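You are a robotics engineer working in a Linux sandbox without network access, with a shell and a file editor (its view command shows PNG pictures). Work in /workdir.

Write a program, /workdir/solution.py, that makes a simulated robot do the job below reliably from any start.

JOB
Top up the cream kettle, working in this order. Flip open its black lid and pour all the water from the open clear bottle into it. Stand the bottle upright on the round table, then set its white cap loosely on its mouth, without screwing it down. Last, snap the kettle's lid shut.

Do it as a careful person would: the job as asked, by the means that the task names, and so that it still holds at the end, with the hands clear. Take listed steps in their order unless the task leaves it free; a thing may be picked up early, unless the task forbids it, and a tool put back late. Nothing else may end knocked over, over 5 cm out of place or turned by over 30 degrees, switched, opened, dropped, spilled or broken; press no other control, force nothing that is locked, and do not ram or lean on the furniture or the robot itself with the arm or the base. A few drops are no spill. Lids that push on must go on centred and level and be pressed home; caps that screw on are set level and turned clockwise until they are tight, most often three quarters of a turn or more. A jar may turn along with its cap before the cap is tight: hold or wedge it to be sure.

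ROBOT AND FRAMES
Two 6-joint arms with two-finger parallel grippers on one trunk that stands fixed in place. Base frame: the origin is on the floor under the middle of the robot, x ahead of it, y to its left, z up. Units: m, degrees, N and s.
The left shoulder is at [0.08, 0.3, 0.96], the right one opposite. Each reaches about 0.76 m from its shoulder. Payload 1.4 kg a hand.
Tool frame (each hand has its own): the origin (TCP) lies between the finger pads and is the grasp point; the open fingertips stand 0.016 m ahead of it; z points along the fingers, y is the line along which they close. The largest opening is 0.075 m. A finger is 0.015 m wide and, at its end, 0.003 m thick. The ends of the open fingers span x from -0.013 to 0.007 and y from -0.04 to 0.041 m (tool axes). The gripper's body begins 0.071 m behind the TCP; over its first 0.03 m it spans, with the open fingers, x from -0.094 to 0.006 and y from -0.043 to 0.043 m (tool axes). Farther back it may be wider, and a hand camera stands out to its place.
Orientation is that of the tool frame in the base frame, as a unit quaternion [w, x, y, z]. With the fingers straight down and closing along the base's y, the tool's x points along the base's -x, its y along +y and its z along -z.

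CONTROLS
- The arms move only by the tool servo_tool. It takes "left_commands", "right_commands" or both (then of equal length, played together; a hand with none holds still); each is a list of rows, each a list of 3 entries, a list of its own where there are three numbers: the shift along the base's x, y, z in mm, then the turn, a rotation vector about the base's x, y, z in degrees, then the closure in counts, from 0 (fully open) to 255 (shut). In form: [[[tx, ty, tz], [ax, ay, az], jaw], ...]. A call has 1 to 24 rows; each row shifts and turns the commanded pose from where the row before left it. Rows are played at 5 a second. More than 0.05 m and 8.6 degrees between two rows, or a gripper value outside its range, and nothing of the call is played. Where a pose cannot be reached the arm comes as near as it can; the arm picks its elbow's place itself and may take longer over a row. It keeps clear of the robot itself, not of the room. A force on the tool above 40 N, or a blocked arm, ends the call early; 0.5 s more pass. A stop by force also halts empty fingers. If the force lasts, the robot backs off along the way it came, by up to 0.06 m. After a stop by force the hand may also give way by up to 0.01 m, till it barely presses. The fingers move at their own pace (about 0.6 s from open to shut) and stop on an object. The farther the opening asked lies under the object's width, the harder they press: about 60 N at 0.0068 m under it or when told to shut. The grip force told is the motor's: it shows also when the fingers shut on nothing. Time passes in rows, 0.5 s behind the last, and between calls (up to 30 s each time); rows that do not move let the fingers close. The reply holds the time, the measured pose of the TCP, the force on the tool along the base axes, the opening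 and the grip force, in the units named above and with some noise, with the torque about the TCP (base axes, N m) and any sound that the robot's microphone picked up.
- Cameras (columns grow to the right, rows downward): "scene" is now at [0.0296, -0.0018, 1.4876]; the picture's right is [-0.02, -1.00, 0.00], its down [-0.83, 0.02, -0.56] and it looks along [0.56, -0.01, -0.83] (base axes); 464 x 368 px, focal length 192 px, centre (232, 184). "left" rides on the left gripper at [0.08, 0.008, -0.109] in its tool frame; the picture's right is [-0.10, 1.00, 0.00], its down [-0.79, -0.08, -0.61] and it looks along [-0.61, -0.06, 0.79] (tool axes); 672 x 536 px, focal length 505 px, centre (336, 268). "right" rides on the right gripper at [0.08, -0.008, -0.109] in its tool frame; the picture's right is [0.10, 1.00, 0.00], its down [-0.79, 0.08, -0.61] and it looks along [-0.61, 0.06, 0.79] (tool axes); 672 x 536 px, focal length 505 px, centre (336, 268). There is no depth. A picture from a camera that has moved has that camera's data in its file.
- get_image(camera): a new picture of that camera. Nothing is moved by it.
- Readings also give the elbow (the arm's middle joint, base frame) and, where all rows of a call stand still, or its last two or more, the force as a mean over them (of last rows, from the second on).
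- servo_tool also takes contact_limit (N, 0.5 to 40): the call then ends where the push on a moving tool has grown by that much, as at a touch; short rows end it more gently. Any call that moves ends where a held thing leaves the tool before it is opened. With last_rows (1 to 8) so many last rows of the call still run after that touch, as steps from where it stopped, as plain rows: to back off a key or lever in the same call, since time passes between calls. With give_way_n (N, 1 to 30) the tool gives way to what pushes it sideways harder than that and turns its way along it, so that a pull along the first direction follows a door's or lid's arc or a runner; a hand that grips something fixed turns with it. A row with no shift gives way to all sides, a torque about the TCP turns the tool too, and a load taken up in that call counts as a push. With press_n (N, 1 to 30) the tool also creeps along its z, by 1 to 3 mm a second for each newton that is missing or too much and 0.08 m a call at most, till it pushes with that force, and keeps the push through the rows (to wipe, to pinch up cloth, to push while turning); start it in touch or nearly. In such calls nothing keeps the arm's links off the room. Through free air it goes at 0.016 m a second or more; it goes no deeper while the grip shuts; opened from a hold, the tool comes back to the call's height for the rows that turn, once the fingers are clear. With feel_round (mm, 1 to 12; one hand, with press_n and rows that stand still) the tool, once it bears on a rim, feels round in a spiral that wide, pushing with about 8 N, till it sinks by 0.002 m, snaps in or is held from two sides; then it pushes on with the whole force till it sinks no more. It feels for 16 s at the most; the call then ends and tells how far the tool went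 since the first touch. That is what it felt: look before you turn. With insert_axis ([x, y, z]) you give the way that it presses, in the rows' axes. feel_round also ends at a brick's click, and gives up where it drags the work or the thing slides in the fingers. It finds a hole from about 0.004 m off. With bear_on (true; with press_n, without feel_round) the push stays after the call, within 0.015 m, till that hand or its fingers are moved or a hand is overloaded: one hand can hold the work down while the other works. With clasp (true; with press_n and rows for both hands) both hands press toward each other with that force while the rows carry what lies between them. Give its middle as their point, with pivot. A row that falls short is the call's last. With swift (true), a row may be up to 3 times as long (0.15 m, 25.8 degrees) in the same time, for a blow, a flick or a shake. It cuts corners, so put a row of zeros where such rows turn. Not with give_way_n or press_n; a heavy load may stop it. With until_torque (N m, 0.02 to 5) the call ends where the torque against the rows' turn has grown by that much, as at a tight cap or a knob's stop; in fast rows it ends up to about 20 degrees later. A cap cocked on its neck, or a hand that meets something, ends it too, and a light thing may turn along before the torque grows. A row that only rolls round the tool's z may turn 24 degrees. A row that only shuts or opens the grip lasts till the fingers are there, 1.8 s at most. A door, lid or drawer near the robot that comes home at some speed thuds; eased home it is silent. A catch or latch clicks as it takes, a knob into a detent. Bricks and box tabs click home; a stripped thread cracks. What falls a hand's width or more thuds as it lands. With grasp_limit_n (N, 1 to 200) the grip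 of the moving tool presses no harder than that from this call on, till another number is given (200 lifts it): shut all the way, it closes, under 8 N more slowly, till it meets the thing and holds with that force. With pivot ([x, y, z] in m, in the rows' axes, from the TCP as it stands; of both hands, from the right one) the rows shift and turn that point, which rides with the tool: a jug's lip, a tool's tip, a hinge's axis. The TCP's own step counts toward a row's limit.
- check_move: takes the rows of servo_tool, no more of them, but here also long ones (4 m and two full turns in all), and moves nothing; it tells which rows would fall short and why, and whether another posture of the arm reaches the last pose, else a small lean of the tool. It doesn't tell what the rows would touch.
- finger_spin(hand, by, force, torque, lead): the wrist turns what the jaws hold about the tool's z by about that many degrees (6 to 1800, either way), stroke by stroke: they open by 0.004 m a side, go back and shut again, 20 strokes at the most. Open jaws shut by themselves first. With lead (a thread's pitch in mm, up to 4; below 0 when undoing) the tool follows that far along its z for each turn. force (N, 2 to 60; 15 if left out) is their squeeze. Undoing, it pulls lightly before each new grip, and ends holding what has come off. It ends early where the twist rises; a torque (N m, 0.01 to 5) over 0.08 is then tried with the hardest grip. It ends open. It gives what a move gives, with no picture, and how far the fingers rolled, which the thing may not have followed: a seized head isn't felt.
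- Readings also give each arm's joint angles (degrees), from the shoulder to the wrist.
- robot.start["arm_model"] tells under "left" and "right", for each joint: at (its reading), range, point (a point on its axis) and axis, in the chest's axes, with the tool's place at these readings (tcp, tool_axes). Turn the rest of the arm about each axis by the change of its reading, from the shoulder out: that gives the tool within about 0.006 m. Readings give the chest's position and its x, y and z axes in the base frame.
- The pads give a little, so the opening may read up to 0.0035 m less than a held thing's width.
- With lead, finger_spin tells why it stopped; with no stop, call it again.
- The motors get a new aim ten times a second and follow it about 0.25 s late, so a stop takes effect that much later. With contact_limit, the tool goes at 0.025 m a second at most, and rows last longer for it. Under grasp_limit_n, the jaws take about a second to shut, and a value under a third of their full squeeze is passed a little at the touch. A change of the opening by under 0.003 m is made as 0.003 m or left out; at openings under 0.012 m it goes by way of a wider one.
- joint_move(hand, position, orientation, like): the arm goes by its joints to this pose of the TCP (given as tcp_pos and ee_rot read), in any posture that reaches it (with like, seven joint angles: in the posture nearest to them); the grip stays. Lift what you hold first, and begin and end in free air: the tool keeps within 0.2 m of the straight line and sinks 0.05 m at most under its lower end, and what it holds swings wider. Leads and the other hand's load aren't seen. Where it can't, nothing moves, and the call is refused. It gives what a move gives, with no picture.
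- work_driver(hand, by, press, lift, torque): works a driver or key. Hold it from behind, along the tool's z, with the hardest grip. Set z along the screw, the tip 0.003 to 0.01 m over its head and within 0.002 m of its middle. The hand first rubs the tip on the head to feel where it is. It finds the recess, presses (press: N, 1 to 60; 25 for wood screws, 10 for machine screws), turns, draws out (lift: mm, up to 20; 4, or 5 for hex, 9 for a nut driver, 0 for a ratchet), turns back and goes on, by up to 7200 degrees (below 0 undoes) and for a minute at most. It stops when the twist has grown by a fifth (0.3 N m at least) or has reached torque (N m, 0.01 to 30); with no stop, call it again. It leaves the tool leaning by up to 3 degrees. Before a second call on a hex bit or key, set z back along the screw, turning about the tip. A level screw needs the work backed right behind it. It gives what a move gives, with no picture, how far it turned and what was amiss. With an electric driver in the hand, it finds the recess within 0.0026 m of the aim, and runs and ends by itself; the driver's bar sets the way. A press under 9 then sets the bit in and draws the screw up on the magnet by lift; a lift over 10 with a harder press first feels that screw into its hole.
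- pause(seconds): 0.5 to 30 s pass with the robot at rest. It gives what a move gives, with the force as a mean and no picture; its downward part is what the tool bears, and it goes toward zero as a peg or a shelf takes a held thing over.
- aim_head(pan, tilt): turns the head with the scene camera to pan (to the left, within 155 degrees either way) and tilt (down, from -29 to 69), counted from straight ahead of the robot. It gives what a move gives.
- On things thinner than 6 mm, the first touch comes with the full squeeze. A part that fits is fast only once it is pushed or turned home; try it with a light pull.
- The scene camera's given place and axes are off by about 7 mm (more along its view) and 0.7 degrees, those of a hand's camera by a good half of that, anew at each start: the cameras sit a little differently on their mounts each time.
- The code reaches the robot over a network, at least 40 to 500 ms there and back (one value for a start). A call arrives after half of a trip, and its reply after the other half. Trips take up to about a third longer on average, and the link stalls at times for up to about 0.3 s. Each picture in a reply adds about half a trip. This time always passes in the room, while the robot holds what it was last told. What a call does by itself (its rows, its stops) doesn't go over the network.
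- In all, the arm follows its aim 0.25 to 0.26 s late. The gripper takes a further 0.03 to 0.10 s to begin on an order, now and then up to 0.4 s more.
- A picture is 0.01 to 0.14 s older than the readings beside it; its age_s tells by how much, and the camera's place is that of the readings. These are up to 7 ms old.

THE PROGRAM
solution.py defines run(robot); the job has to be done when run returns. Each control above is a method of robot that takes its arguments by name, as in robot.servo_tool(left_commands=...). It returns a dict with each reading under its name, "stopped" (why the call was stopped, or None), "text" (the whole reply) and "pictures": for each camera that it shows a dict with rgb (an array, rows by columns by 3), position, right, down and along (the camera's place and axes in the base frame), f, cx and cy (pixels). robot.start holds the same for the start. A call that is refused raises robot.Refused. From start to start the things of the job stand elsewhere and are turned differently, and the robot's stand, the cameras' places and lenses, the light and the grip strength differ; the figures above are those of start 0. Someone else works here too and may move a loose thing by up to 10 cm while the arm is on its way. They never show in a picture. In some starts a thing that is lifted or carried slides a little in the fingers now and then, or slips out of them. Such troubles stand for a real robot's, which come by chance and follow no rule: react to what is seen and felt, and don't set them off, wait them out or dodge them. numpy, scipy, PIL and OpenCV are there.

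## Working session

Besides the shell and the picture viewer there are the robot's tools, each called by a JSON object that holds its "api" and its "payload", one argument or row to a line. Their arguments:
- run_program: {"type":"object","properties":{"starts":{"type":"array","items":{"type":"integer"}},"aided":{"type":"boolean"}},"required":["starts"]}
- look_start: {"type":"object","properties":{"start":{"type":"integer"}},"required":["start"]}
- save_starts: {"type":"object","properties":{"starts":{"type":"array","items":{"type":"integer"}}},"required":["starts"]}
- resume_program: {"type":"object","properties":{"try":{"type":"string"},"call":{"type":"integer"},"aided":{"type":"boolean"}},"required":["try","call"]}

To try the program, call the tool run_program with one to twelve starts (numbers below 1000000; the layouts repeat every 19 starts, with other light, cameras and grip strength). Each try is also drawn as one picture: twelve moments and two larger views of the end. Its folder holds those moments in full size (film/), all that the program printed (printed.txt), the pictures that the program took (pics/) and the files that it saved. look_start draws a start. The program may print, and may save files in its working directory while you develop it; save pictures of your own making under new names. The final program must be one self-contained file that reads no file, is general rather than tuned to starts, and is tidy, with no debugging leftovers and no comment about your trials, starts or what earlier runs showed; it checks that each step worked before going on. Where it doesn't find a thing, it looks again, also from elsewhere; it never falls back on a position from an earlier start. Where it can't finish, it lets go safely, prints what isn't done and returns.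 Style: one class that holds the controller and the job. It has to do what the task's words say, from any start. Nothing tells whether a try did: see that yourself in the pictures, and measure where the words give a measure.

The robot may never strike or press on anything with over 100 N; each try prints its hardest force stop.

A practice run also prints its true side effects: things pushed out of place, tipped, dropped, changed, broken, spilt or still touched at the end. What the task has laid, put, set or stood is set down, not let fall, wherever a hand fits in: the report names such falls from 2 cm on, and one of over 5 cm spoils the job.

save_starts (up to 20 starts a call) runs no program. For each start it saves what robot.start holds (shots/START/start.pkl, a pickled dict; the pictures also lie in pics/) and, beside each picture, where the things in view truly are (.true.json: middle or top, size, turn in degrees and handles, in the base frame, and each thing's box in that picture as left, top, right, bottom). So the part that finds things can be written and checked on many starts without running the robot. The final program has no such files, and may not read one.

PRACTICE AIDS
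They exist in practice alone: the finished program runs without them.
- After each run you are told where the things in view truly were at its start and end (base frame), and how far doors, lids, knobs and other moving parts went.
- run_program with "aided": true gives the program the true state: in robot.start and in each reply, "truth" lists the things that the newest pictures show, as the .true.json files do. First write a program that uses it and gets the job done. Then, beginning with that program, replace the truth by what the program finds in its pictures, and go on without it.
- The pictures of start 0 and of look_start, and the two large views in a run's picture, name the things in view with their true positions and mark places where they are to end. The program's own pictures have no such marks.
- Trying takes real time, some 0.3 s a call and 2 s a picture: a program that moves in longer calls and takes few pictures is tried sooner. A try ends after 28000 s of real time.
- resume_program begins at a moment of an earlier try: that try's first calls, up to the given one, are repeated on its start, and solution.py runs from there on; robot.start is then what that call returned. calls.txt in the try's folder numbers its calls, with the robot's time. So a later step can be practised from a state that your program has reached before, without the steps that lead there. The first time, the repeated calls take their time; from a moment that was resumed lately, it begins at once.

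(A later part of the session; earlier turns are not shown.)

View /workdir/pics/m.png

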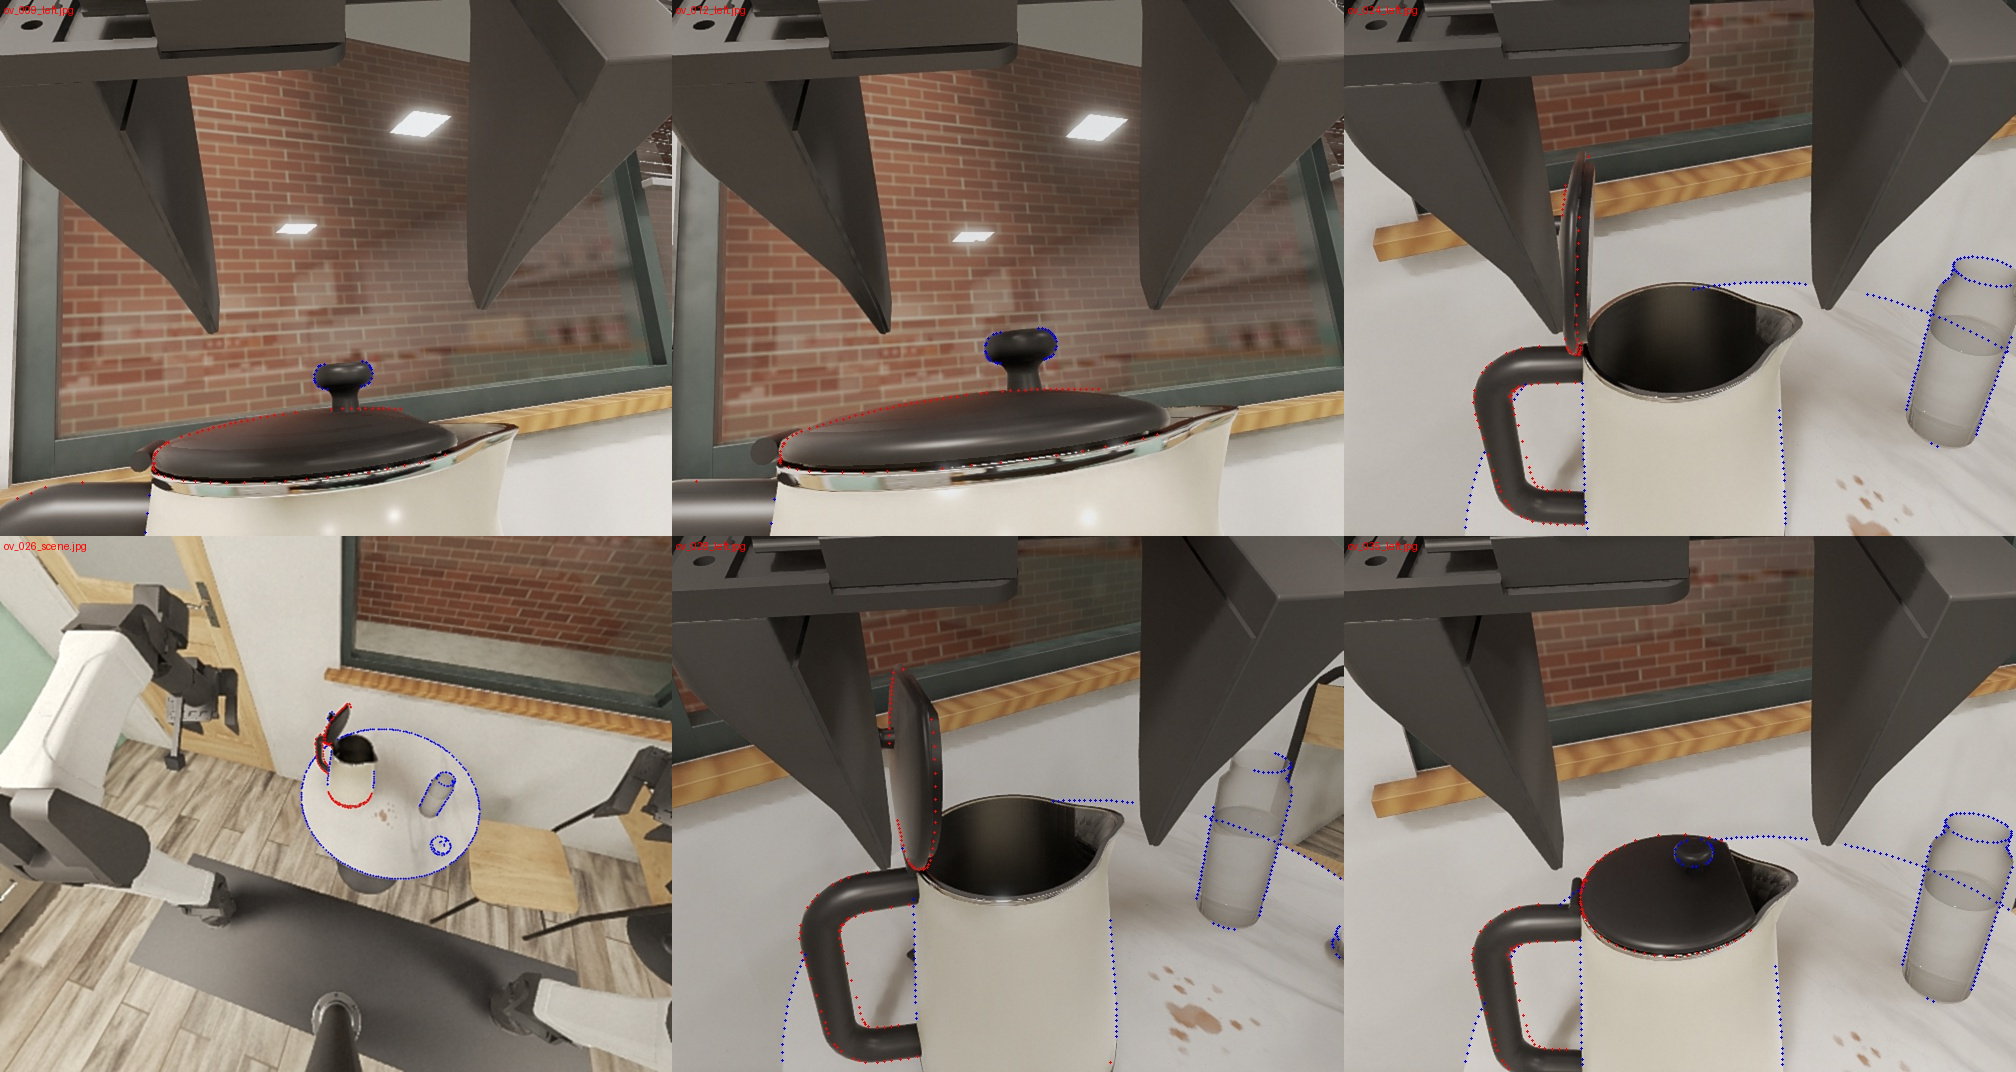

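```bash
cd /workdir && ls -la . src dev runs && wc -l src/*.py && cat src/a_geom.py
```

```text
.:
total 100
drwxr-xr-x  8 agent agent  4096 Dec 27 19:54 .
drwxr-xr-x 22 root  root   4096 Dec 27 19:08 ..
drwxr-xr-x  2 agent agent  4096 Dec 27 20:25 dev
drwxr-xr-x  2 agent agent  4096 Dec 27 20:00 pics
drwxr-xr-x 17 agent agent  4096 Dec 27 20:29 runs
drwxr-xr-x 21 agent agent  4096 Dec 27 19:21 shots
-rw-r--r--  1 agent agent 62737 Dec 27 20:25 solution.py
drwxr-xr-x  2 agent agent  4096 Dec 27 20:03 src
drwxr-xr-x  3 agent agent  4096 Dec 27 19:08 start0
-rw-r--r--  1 agent agent   469 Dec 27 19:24 tab.py

dev:
total 272
drwxr-xr-x 2 agent agent  4096 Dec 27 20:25 .
drwxr-xr-x 8 agent agent  4096 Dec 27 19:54 ..
-rw-r--r-- 1 agent agent   855 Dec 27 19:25 am.py
-rw-r--r-- 1 agent agent 23483 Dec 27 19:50 ba.pkl
-rw-r--r-- 1 agent agent  3476 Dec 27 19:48 ba.py
-rw-r--r-- 1 agent agent 22125 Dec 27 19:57 ba2.pkl
-rw-r--r-- 1 agent agent  2984 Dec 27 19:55 ba_b.py
-rw-r--r-- 1 agent agent  1964 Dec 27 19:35 base.py
-rw-r--r-- 1 agent agent   326 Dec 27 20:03 build.py
-rw-r--r-- 1 agent agent  1110 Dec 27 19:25 e1.py
-rw-r--r-- 1 agent agent   865 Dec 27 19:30 e2.py
-rw-r--r-- 1 agent agent  3034 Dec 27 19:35 e3.py
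-rw-r--r-- 1 agent agent 91332 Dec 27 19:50 err.pkl
-rw-r--r-- 1 agent agent   703 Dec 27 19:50 err.py
-rw-r--r-- 1 agent agent   901 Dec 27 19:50 err2.py
-rw-r--r-- 1 agent agent  2815 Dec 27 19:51 fing.py
-rw-r--r-- 1 agent agent  4302 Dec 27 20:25 hooks.py
-rw-r--r-- 1 agent agent  2770 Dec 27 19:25 kin.py
-rw-r--r-- 1 agent agent  2201 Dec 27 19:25 kin0.py
-rw-r--r-- 1 agent agent   708 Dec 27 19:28 mos.py
-rw-r--r-- 1 agent agent   848 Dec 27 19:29 ov.py
-rw-r--r-- 1 agent agent  1440 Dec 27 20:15 p1.py
-rw-r--r-- 1 agent agent  3641 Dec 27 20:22 p2.py
-rw-r--r-- 1 agent agent   597 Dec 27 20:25 p3.py
-rw-r--r-- 1 agent agent   787 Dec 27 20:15 sim.py
-rw-r--r-- 1 agent agent  1173 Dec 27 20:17 snap.py
-rw-r--r-- 1 agent agent  2020 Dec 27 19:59 t1.py
-rw-r--r-- 1 agent agent  1458 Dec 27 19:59 t2.py
-rw-r--r-- 1 agent agent 11952 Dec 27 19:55 vis.py
-rw-r--r-- 1 agent agent  1320 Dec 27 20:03 x1.py
-rw-r--r-- 1 agent agent   844 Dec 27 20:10 x2.py
-rw-r--r-- 1 agent agent  1260 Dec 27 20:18 x3.py
-rw-r--r-- 1 agent agent   289 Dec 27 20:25 x4.py

runs:
total 68
drwxr-xr-x 17 agent agent 4096 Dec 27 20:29 .
drwxr-xr-x  8 agent agent 4096 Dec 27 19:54 ..
drwxr-xr-x  3 agent agent 4096 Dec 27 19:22 002_start1
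drwxr-xr-x  4 agent agent 4096 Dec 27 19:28 003_start0
drwxr-xr-x  4 agent agent 4096 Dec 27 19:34 004_start0
drwxr-xr-x  4 agent agent 4096 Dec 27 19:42 005_start1
drwxr-xr-x  4 agent agent 4096 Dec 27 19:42 005_start12
drwxr-xr-x  4 agent agent 4096 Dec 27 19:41 005_start14
drwxr-xr-x  4 agent agent 4096 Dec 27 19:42 005_start3
drwxr-xr-x  4 agent agent 4096 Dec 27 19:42 005_start4
drwxr-xr-x  4 agent agent 4096 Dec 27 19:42 005_start8
drwxr-xr-x  4 agent agent 4096 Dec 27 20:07 006_start0
drwxr-xr-x  4 agent agent 4096 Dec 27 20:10 007_start0
drwxr-xr-x  4 agent agent 4096 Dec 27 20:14 008_start0
drwxr-xr-x  4 agent agent 4096 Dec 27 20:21 009_start0
drwxr-xr-x  4 agent agent 4096 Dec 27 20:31 010_start0
drwxr-xr-x  4 agent agent 4096 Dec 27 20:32 010_start5

src:
total 68
drwxr-xr-x 2 agent agent  4096 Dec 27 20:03 .
drwxr-xr-x 8 agent agent  4096 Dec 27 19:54 ..
-rw-r--r-- 1 agent agent 20036 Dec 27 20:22 a_geom.py
-rw-r--r-- 1 agent agent 19322 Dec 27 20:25 b_est.py
-rw-r--r-- 1 agent agent 10604 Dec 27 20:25 c_move.py
-rw-r--r-- 1 agent agent  8184 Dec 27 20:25 d_job.py
  397 src/a_geom.py
  342 src/b_est.py
  187 src/c_move.py
  147 src/d_job.py
 1073 total
"""Top up a kettle from a bottle, cap the bottle and shut the kettle's lid.

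The things are found by matching their outlines with the edges in the pictures. One Kalman
filter holds their poses together with the errors of the arms and cameras, so every picture
also calibrates the arm that took it. Moves are planned for reach and clearance in that model.
Units: m, and degrees wherever an angle is named.
"""
from itertools import product
from types import SimpleNamespace

import cv2
import numpy as np
from numpy.linalg import inv, norm
from scipy.spatial.transform import Rotation

X, Y, Z = np.eye(3)


# ---------------------------------------------------------------- frames (4 x 4, also in stacks)

def frame(position=(0, 0, 0), axes=np.eye(3)):
    position, axes = np.asarray(position, float), np.asarray(axes, float)
    pose = np.zeros(np.broadcast_shapes(position.shape[:-1], axes.shape[:-2]) + (4, 4))
    pose[..., :3, :3], pose[..., :3, 3], pose[..., 3, 3] = axes, position, 1
    return pose


def turn(axis, degrees):
    angle = np.radians(degrees)[..., None, None]
    cross = np.cross(np.eye(3), axis)
    return frame(axes=np.eye(3) + np.sin(angle) * cross + (1 - np.cos(angle)) * (cross @ cross))


def twist(vector):
    """The frame of a shift and a rotation vector (radians)."""
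    return frame(vector[:3], cv2.Rodrigues(np.array(vector[3:], float))[0])


def untwist(pose):
    return np.concatenate([pose[..., :3, 3], Rotation.from_matrix(pose[..., :3, :3]).as_rotvec()], -1)


def apply(pose, points):
    points = np.asarray(points, float)
    if points.ndim == 1:
        return pose[..., :3, :3] @ points + pose[..., :3, 3]
    return points @ np.swapaxes(pose[..., :3, :3], -1, -2) + pose[..., None, :3, 3]


def unit(vectors):
    return vectors / np.maximum(norm(vectors, axis=-1, keepdims=True), 1e-12)


def bearing(vector):
    return np.degrees(np.arctan2(vector[..., 1], vector[..., 0]))


def lean(pose):
    """The angle between a frame's z axis and the vertical."""
    return np.degrees(np.arccos(np.clip(pose[..., 2, 2], -1, 1)))


def apart(a, b):
    """The distance and the angle between two poses."""
    cosine = ((a[..., :3, :3] * b[..., :3, :3]).sum((-1, -2)) - 1) / 2
    return norm(a[..., :3, 3] - b[..., :3, 3], axis=-1), np.degrees(np.arccos(np.clip(cosine, -1, 1)))


def between(a, b, step=0.01, degrees=3.0):
    """Evenly spaced poses from a to b, without a."""
    distance, angle = apart(a, b)
    count = int(max(distance / step, angle / degrees)) + 1
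    share = np.arange(1, count + 1)[:, None] / count
    spin = Rotation.from_matrix(b[:3, :3] @ a[:3, :3].T).as_rotvec()
    return frame(a[:3, 3] + share * (b[:3, 3] - a[:3, 3]),
                 Rotation.from_rotvec(share * spin).as_matrix() @ a[:3, :3])


def grid(*values):
    """All combinations of the values, one array for each."""
    return np.array(list(product(*values)), float).T


# ---------------------------------------------------------------- the arms
# Joints here: pan (to the left), shoulder, elbow, wrist pitch, wrist yaw (to the left), roll.

SIDE = {"left": 1.0, "right": -1.0}
OTHER = {"left": "right", "right": "left"}
UPPER_ARM, FOREARM, WRIST = 0.264, np.array([0.245, 0, 0.06]), 0.074
WRIST_TO_TCP = np.array([0.044, 0, 0.1664])
LEVEL_TOOL = frame(axes=[[0, 0, 1], [0, 1, 0], [-1, 0, 0]])
LOWEST, HIGHEST = np.array([[-140, -88, 2, -88, -88, -118], [140, 118, 175, 88, 88, 118]], float)
OPENING = 0.075
STAND = (0.155, 0.45, 0.895)


def arm_base(hand):
    return np.array([0.06, 0.3 * SIDE[hand], 0.96])


def tool_pose(position, yaw, pitch, roll=0.0):
    """The tool pointing along yaw, dipped by pitch, with its camera underneath at no roll."""
    return frame(position) @ turn(Z, yaw) @ turn(Y, pitch) @ turn(X, roll) @ LEVEL_TOOL


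def arm_chain(hand, q):
    """The frames of shoulder, elbow, wrist pitch joint, wrist centre and tool."""
    q = np.asarray(q, float)
    shoulder = frame(arm_base(hand)) @ turn(Z, q[..., 0]) @ frame(0.02 * X) @ turn(Y, q[..., 1])
    elbow = shoulder @ frame(UPPER_ARM * Z) @ turn(Y, q[..., 2] - 90)
    pitch = elbow @ frame(FOREARM) @ turn(Y, q[..., 3])
    wrist = pitch @ frame(WRIST * X)
    tool = wrist @ turn(Z, q[..., 4]) @ turn(X, q[..., 5]) @ LEVEL_TOOL @ frame(WRIST_TO_TCP)
    return shoulder, elbow, pitch, wrist, tool


def forward(hand, q):
    return arm_chain(hand, q)[-1]


def inverse(hand, pose):
    """The joint angles of a tool pose and the room left to the limits (degrees, or mm of reach)."""
    wrist = apply(pose, -WRIST_TO_TCP) - arm_base(hand)
    pan = bearing(wrist)
    axes = turn(Z, -pan) @ pose
    pitch = np.arctan2(-axes[..., 2, 2], axes[..., 0, 2])
    up = np.sin(pitch)[..., None] * axes[..., 0, :2] + np.cos(pitch)[..., None] * axes[..., 2, :2]
    out = np.hypot(wrist[..., 0], wrist[..., 1]) - 0.02 - WRIST * np.cos(pitch)
    high = wrist[..., 2] + WRIST * np.sin(pitch)
    span, fore = np.hypot(out, high), norm(FOREARM)
    bend = np.arccos(np.clip((span ** 2 - UPPER_ARM ** 2 - fore ** 2) / (2 * UPPER_ARM * fore), -1, 1))
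    shoulder = np.arctan2(out, high) - np.arctan2(fore * np.sin(bend), UPPER_ARM + fore * np.cos(bend))
    elbow = bend + np.arctan2(FOREARM[2], FOREARM[0])
    q = np.degrees(np.stack([np.radians(pan), shoulder, elbow,
                             (pitch - shoulder - elbow + 1.5 * np.pi) % (2 * np.pi) - np.pi,
                             np.arcsin(np.clip(axes[..., 1, 2], -1, 1)),
                             np.arctan2(up[..., 1], -up[..., 0])], -1))
    return q, np.minimum(np.minimum(q - LOWEST, HIGHEST - q).min(-1), 1000 * (UPPER_ARM + fore - span))


def hand_balls(opening, fingertips=True):
    """Balls (x, y, z, radius) in the tool frame that fill the gripper and its camera."""
    finger = [(0.000, 0.006, -0.014, 0.006), (-0.013, 0.005, -0.014, 0.006), (-0.025, 0.005, -0.014, 0.005),
              (-0.003, 0.010, -0.031, 0.009), (-0.022, 0.010, -0.031, 0.009), (-0.040, 0.008, -0.031, 0.008),
              (-0.008, 0.016, -0.054, 0.015), (-0.036, 0.016, -0.054, 0.015), (-0.060, 0.016, -0.056, 0.015),
              (-0.082, 0.016, -0.062, 0.013)]
    if fingertips:
        finger += [(0.002, 0.002, 0.013, 0.003), (-0.004, 0.002, 0.013, 0.003),
                   (0.002, 0.003, 0.000, 0.004), (-0.013, 0.003, 0.000, 0.004)]
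    balls = [(x, side * (opening / 2 + y), z, r) for x, y, z, r in finger for side in (1, -1)]
    balls += [(x, y, -0.085, 0.016) for x in (-0.078, -0.055, -0.032, -0.009) for y in (-0.04, -0.014, 0.014, 0.04)]
    balls += [(-0.044, 0, z, 0.034) for z in (-0.11, -0.14, -0.17)]
    balls += [(0.01, 0, -0.12, 0.01), (0.035, 0, -0.12, 0.012), (0.06, 0, -0.12, 0.014), (0.088, 0, -0.12, 0.026)]
    return np.array(balls)


def arm_balls(hand, q, in_hand):
    """The centres and radii of the balls that fill an arm, given those in its tool frame."""
    shoulder, elbow, pitch, wrist, tool = arm_chain(hand, q)
    parts = [(shoulder, [(0, 0, z, 0.05) for z in (0.07, 0.14, 0.2, 0.264)]),
             (elbow, [(x, 0, 0.06, 0.04) for x in (0.06, 0.12, 0.18, 0.245)]),
             (wrist, [(-0.04, 0, 0.03, 0.03), (0, 0, 0.068, 0.042)]), (tool, in_hand)]
    return (np.concatenate([apply(link, np.array(balls)[:, :3]) for link, balls in parts], -2),
            np.concatenate([np.array(balls)[:, 3] for _, balls in parts]))


def gaps_between(balls, others):
    """How near each of a stack of sets of balls comes to another set."""
    (centres, radii), gap = balls, np.full(balls[0].shape[:-2], 0.08)
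    low, high = centres.reshape(-1, 3).min(0), centres.reshape(-1, 3).max(0)
    for centre, radius in zip(*others):
        if norm(centre - np.clip(centre, low, high)) < radius + 0.12:
            gap = np.minimum(gap, (norm(centres - centre, axis=-1) - radii).min(-1) - radius)
    return gap


# ---------------------------------------------------------------- the things
# Each frame lies under the thing's axis at its foot. The kettle's x points to its handle, and
# the lid has the kettle's frame while it is shut. Profiles are rows of (radius, height).

def arc(centre, radius, first, last, count):
    angle = np.radians(np.linspace(first, last, count))
    return centre + radius * np.stack([np.cos(angle), np.sin(angle)], 1)


TABLE_TOP, TABLE_RADIUS, WALL = 0.72, 0.2985, 0.31
KETTLE_WALL = np.array([(0.078, 0.0164), (0.0749, 0.06), (0.0697, 0.105), (0.0647, 0.15), (0.0598, 0.19)])
KETTLE_FOOT, KETTLE_RIM, KETTLE_MOUTH = 0.0754, 0.196, 0.055
HANDLE = np.insert(np.vstack([(0.06, 0.1771), arc((0.0936, 0.1514), 0.029, 90, 0, 4), (0.1226, 0.134),
                              (0.1226, 0.087), arc((0.0936, 0.0694), 0.029, 0, -90, 4), (0.075, 0.0357)]), 1, 0, 1)
HANDLE_RADIUS = 0.0114
GAUGE = np.array([(r * np.cos(np.radians(a)), r * np.sin(np.radians(a)), z) for a, r, z in
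                  ((-112, 0.0772, 0.0424), (-112, 0.0664, 0.1444), (-92.5, 0.0664, 0.1444), (-92.5, 0.0772, 0.0424))])
SWITCH, SPOUT = np.array([0.047, -0.096, 0.022]), np.array([-0.062, 0, 0.18])
LID_DOME = np.vstack([arc((0.054, 0.1977), 0.0049, -15, 72, 40),
                      [(0.0555 * r, 0.2024 + 0.0056 * (1 - r * r)) for r in np.linspace(0.97, 0.05, 29)]])
LID_RADIUS, LID_BRIM, LID_PLUG, LID_CUT, LID_OPEN = 0.059, 0.1963, 0.189, -0.039, 82.0
HINGE, KNOB = np.array([0.0615, 0, 0.199]), np.array([-0.013, 0, 0.2216])
KNOB_HEAD = arc((0.0067, KNOB[2]), 0.0049, -85, 85, 18)
BOTTLE = np.array([(0.0308, 0.006), (0.0308, 0.1498), (0.0238, 0.1602), (0.0238, 0.175)])
BOTTLE_RADIUS, (MOUTH_RADIUS, BOTTLE_HEIGHT) = BOTTLE[0, 0], BOTTLE[-1]
CAP_RADIUS, CAP_SKIRT = 0.0268, 0.0143
NOZZLE = np.array([(0.0083, CAP_SKIRT), (0.0017, 0.05)])
FINGER = np.array([(0.0055, 0.022, -0.0465), (0.0053, 0.0075, -0.0113), (0.0053, 0.0026, 0.016),
                   (0.0048, 0, 0.0154), (-0.0057, 0, 0.0154), (-0.0188, 0, 0.0006), (-0.0568, 0.003, -0.038)])
EXTENT = {"kettle": ((0.02, 0, 0.1), 0.13), "lid": ((0, 0, 0.205), 0.06),
          "bottle": ((0, 0, 0.09), 0.095), "cap": ((0, 0, 0.02), 0.035)}


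def lid_turn(degrees):
    return frame(HINGE) @ turn(Y, degrees) @ frame(-HINGE)


def distance_to(name, points):
    """How far points in a thing's frame lie outside it."""
    x, y, z = np.moveaxis(points, -1, 0)
    radius = np.hypot(x, y)

    def outside(side, low, high):
        end = np.maximum(low - z, z - high)
        return np.where((side > 0) & (end > 0), np.hypot(side, end), np.maximum(side, end))

    def lathed(profile, low):
        return outside(radius - np.interp(z, profile[:, 1], profile[:, 0]), low, profile[-1, 1])

    if name == "table":
        return outside(radius - TABLE_RADIUS, -0.03, 0)
    if name == "kettle":
        dx, dz = np.abs(x - 0.06) - 0.0336, np.abs(z - 0.1104) - 0.041
        loop = np.hypot(np.maximum(dx, 0), np.maximum(dz, 0)) + np.minimum(np.maximum(dx, dz), 0) - 0.029
        body = np.vstack([(KETTLE_FOOT - 0.001, 0), KETTLE_WALL, (LID_RADIUS - 0.001, KETTLE_RIM)])
        return np.minimum.reduce([lathed(body, 0), np.maximum(np.hypot(loop, y) - HANDLE_RADIUS, 0.05 - x),
                                  outside(np.hypot(x - SPOUT[0], y) - 0.021, 0.165, KETTLE_RIM),
                                  outside(np.hypot(x - SWITCH[0], y - SWITCH[1]) - 0.02, 0.017, 0.027)])
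    if name == "lid":
        plate = outside(radius - LID_RADIUS + 0.001, LID_BRIM, np.interp(radius, *LID_DOME[:10:-1].T))
        plug = outside(radius - KETTLE_MOUTH + 0.003, LID_PLUG, LID_BRIM + 0.002)
        return np.maximum(np.minimum(plate, plug), LID_CUT - x)
    if name == "knob":
        return outside(np.hypot(x - KNOB[0], y) - 0.012, LID_BRIM, KNOB[2] + 0.005)
    if name == "bottle":
        return lathed(BOTTLE, 0)
    return np.minimum(outside(radius - CAP_RADIUS, 0, CAP_SKIRT), lathed(NOZZLE, 0))


def carried(name, pose):
    """Balls that fill a thing that is carried at this pose."""
    if name == "bottle":
        balls = [(0, 0, z, BOTTLE_RADIUS) for z in np.linspace(0.031, 0.14, 7)]
        rings = (0.026, 0.005), (0.019, BOTTLE_HEIGHT - 0.005)
    else:
        balls, rings = [(0, 0, 0.025, 0.008), (0, 0, 0.044, 0.006)], [(0.022, 0.005)]
    balls = np.array(balls + [(x, y, z, 0.005) for r, z in rings for x, y in arc(0, r, 0, 324, 10)])
    return np.c_[apply(pose, balls[:, :3]), balls[:, 3]]


# Outlines as seen from an eye: points, outward normals across the line of sight, and validity.

def along(corners, count):
    """Points and directions along a line through the corners, the same number on each stretch."""
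    at = (np.arange(count) + 0.5) / count * (len(corners) - 1)
    stretch = np.diff(corners, axis=0)[at.astype(int)]
    return corners[at.astype(int)] + stretch * (at % 1)[:, None], unit(stretch)


def silhouette(profile, eye, count=None, centre=np.zeros(3)):
    points, tangents = along(profile, count) if count else (profile, unit(np.gradient(profile, axis=0)))
    (r, z), (down, out), eye = points.T, tangents.T, eye - centre
    cosine = (r + down * (eye[2] - z) / np.maximum(out, 1e-6)) / max(np.hypot(*eye[:2]), 1e-6)
    angle = np.arctan2(eye[1], eye[0]) + np.arccos(np.clip(cosine, -1, 1)) * [[1], [-1]]
    radial = np.stack([np.cos(angle), np.sin(angle), 0 * angle], -1)
    return ((radial * r[:, None] + z[:, None] * Z + centre).reshape(-1, 3),
            (radial * out[:, None] - down[:, None] * Z).reshape(-1, 3), np.tile(np.abs(cosine) < 1, 2))


def crease(points, tangents, outward, eye):
    normals = unit(np.cross(tangents, points - eye))
    return points, normals * np.where((normals * outward).sum(-1) < 0, -1, 1)[:, None], np.ones(len(points), bool)


def ring(radius, height, eye, out, up, count):
    radial = np.insert(arc(0, 1, 0, 360, count + 1)[1:], 2, 0, 1)
    return crease(radius * radial + height * Z, np.cross(Z, radial), out * radial + up * Z, eye)


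def tube(path, radius, eye, count):
    axis, tangents = along(path, count)
    sight = axis - eye - tangents * ((axis - eye) * tangents).sum(1)[:, None]
    sine = np.minimum(radius / norm(sight, axis=1, keepdims=True), 1)
    side = np.cross(tangents, unit(sight)) * np.sqrt(1 - sine ** 2)
    normals = np.vstack([side - unit(sight) * sine, -side - unit(sight) * sine])
    return np.vstack([axis, axis]) + radius * normals, normals, np.ones(2 * count, bool)


def only(outline, test):
    return outline[0], outline[1], outline[2] & test(outline[0])


def outlines(name, eye):
    """A thing's outlines, each with a flag that tells whether its inner side is the darker one."""
    def facing(points):
        return (unit(points * [1, 1, 0]) * unit(eye - points)).sum(1) > 0.2

    def off_spout(points):
        return (points[:, 0] > -0.035) | (points[:, 2] < 0.14)

    def on_lid(points):
        return points[:, 0] > LID_CUT

    if name == "table":
        return [(ring(TABLE_RADIUS, 0, eye, 1, 0, 240), False)]
    if name == "kettle":
        sides = [along(GAUGE[[i - 1, i]], 12 if i % 2 else 3) for i in range(4)]
        points, tangents = (np.vstack(part) for part in zip(*sides))
        return [(ring(KETTLE_FOOT, 0, eye, 1, -1, 72), True),
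                (only(ring(KETTLE_WALL[0, 0] + 0.0005, KETTLE_WALL[0, 1], eye, 0, 1, 72), facing), True),
                (only(silhouette(KETTLE_WALL, eye, 28), off_spout), False),
                (tube(HANDLE, HANDLE_RADIUS, eye, 33), True),
                (only(crease(points, tangents, points - GAUGE.mean(0), eye), facing), True)]
    if name == "lid":
        cut = np.array([(LID_CUT, y, LID_BRIM + 0.004) for y in np.linspace(-0.04, 0.04, 14)])
        return [(only(silhouette(LID_DOME, eye), on_lid), True),
                (only(ring(LID_RADIUS, LID_BRIM, eye, 1, -1, 64), on_lid), True),
                (only(crease(cut, Y, -X, eye), lambda points: points[:, 2] > eye[2] + 0.05), True),
                (silhouette(KNOB_HEAD, eye, centre=KNOB * X), False)]
    if name == "bottle":
        return [(silhouette(BOTTLE[:2], eye, 28), False), (silhouette(BOTTLE[1:], eye, 8), False),
                (ring(MOUTH_RADIUS, BOTTLE_HEIGHT, eye, 1, 1, 40), False),
                (only(ring(0.0265, 0, eye, 1, -1, 32), lambda p: ((eye - p) * (unit(p) - Z)).sum(1) > 0), False)]
    if name == "cap":
        return [(ring(CAP_RADIUS, CAP_SKIRT, eye, 1, 1, 40), False), (ring(CAP_RADIUS, 0, eye, 1, -1, 40), False),
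                (silhouette(np.array([(CAP_RADIUS, 0), (CAP_RADIUS, CAP_SKIRT)]), eye, 4), False),
                (silhouette(NOZZLE, eye, 8), False)]
    fingers = []
    for side in (1, -1):
        stretches = [along((FINGER[i:i + 2] + OPENING / 2 * Y) * [1, side, 1], count)
                     for i, count in enumerate((14, 10, 3, 4, 8, 12))]
        points, tangents = (np.vstack(part) for part in zip(*stretches))
        fingers.append((crease(points, tangents, side * np.cross(points - eye, tangents), eye), True))
    return fingers


# ---------------------------------------------------------------- pictures

def read_picture(camera, picture):
    lab = cv2.cvtColor(np.asarray(picture["rgb"], np.float32) / 255, cv2.COLOR_RGB2Lab)
    lab[..., 0] *= np.clip(75 / np.percentile(lab[..., 0], 85), 0.9, 1.8)
    lab[..., 1:] = cv2.GaussianBlur(lab[..., 1:], (0, 0), 1.0)
    lab = cv2.GaussianBlur(lab, (0, 0), 0.6)
    gx, gy = (cv2.Sobel(lab, cv2.CV_32F, *order, scale=1 / 8) for order in ((1, 0), (0, 1)))
    direction = np.dstack([(gx * gx - gy * gy).sum(-1), 2 * (gx * gy).sum(-1)])
    slope = np.dstack([gx[..., 0], gy[..., 0]])
    edges = np.dstack([direction / ((gx * gx + gy * gy).sum(-1, keepdims=True) + 1),
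                       1.2 * slope / np.sqrt((slope * slope).sum(-1, keepdims=True) + 16)])
    left, _, right = np.linalg.svd(np.array([picture["right"], picture["down"], picture["along"]], float).T)
    return SimpleNamespace(camera=camera, lab=lab, edges=edges, pose=frame(picture["position"], left @ right),
                           f=picture["f"], centre=np.array([picture["cx"], picture["cy"]]) - 0.5,
                           free=np.ones(lab.shape[:2], bool), grain=0.4 if camera == "scene" else 1.0)


def project(view, points):
    return points[..., :2] / np.maximum(points[..., 2:], 1e-3) * view.f + view.centre


def sample(image, pixels, border=cv2.BORDER_CONSTANT):
    return np.concatenate([cv2.remap(image, pixels[i:i + 30000].astype(np.float32), None, cv2.INTER_LINEAR,
                                     borderMode=border) for i in range(0, len(pixels), 30000)])


def edge_field(view, blur, masked=True):
    edges = view.edges * view.free[..., None] if masked else view.edges
    return cv2.GaussianBlur(edges, (0, 0), blur) if blur else edges


def agreement(field, pixels, normals, dark):
    """How well the picture's edges run along outline points: near 1 on an edge, near 0 by chance."""
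    found, (nx, ny) = sample(field, pixels), np.moveaxis(normals, -1, 0)
    return np.where(dark, found[..., 2] * nx + found[..., 3] * ny,
                    found[..., 0] * (nx * nx - ny * ny) + found[..., 1] * 2 * nx * ny)


def nearest_edges(view, marks, reach):
    """The offset along each mark's normal to the likeliest edge, and that edge's strength."""
    step = 0.5 if reach < 4 else 1.0
    steps = np.arange(-np.ceil(reach) - 1, np.ceil(reach) + 1.01, step)
    across = marks.pixels[:, None] + marks.normals[:, None] * steps[:, None]
    tangents = (marks.normals[:, ::-1] * [1, -1])[:, None] * view.grain
    profile = sum(sample(view.lab, across + k * tangents, cv2.BORDER_REPLICATE) for k in (-1.5, 0, 1.5)) / 3
    slope = np.gradient(profile, step, axis=1)
    size = np.where(marks.dark[:, None], np.maximum(slope[..., 0], 0) / 2, np.sqrt((slope ** 2 * [1, 2, 2]).sum(-1)))
    before, here, after = size[:, :-2], size[:, 1:-1], size[:, 2:]
    strength = here / (here + 1.5) * ((here >= before) & (here > after))
    offset = steps[1:-1] + step * np.clip((before - after) / np.minimum(2 * (before + after) - 4 * here, -1e-6), -1, 1)
    best = np.arange(len(size)), (strength * np.exp(-0.5 * (steps[1:-1] / reach) ** 2)).argmax(1)
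    return offset[best], strength[best]
```

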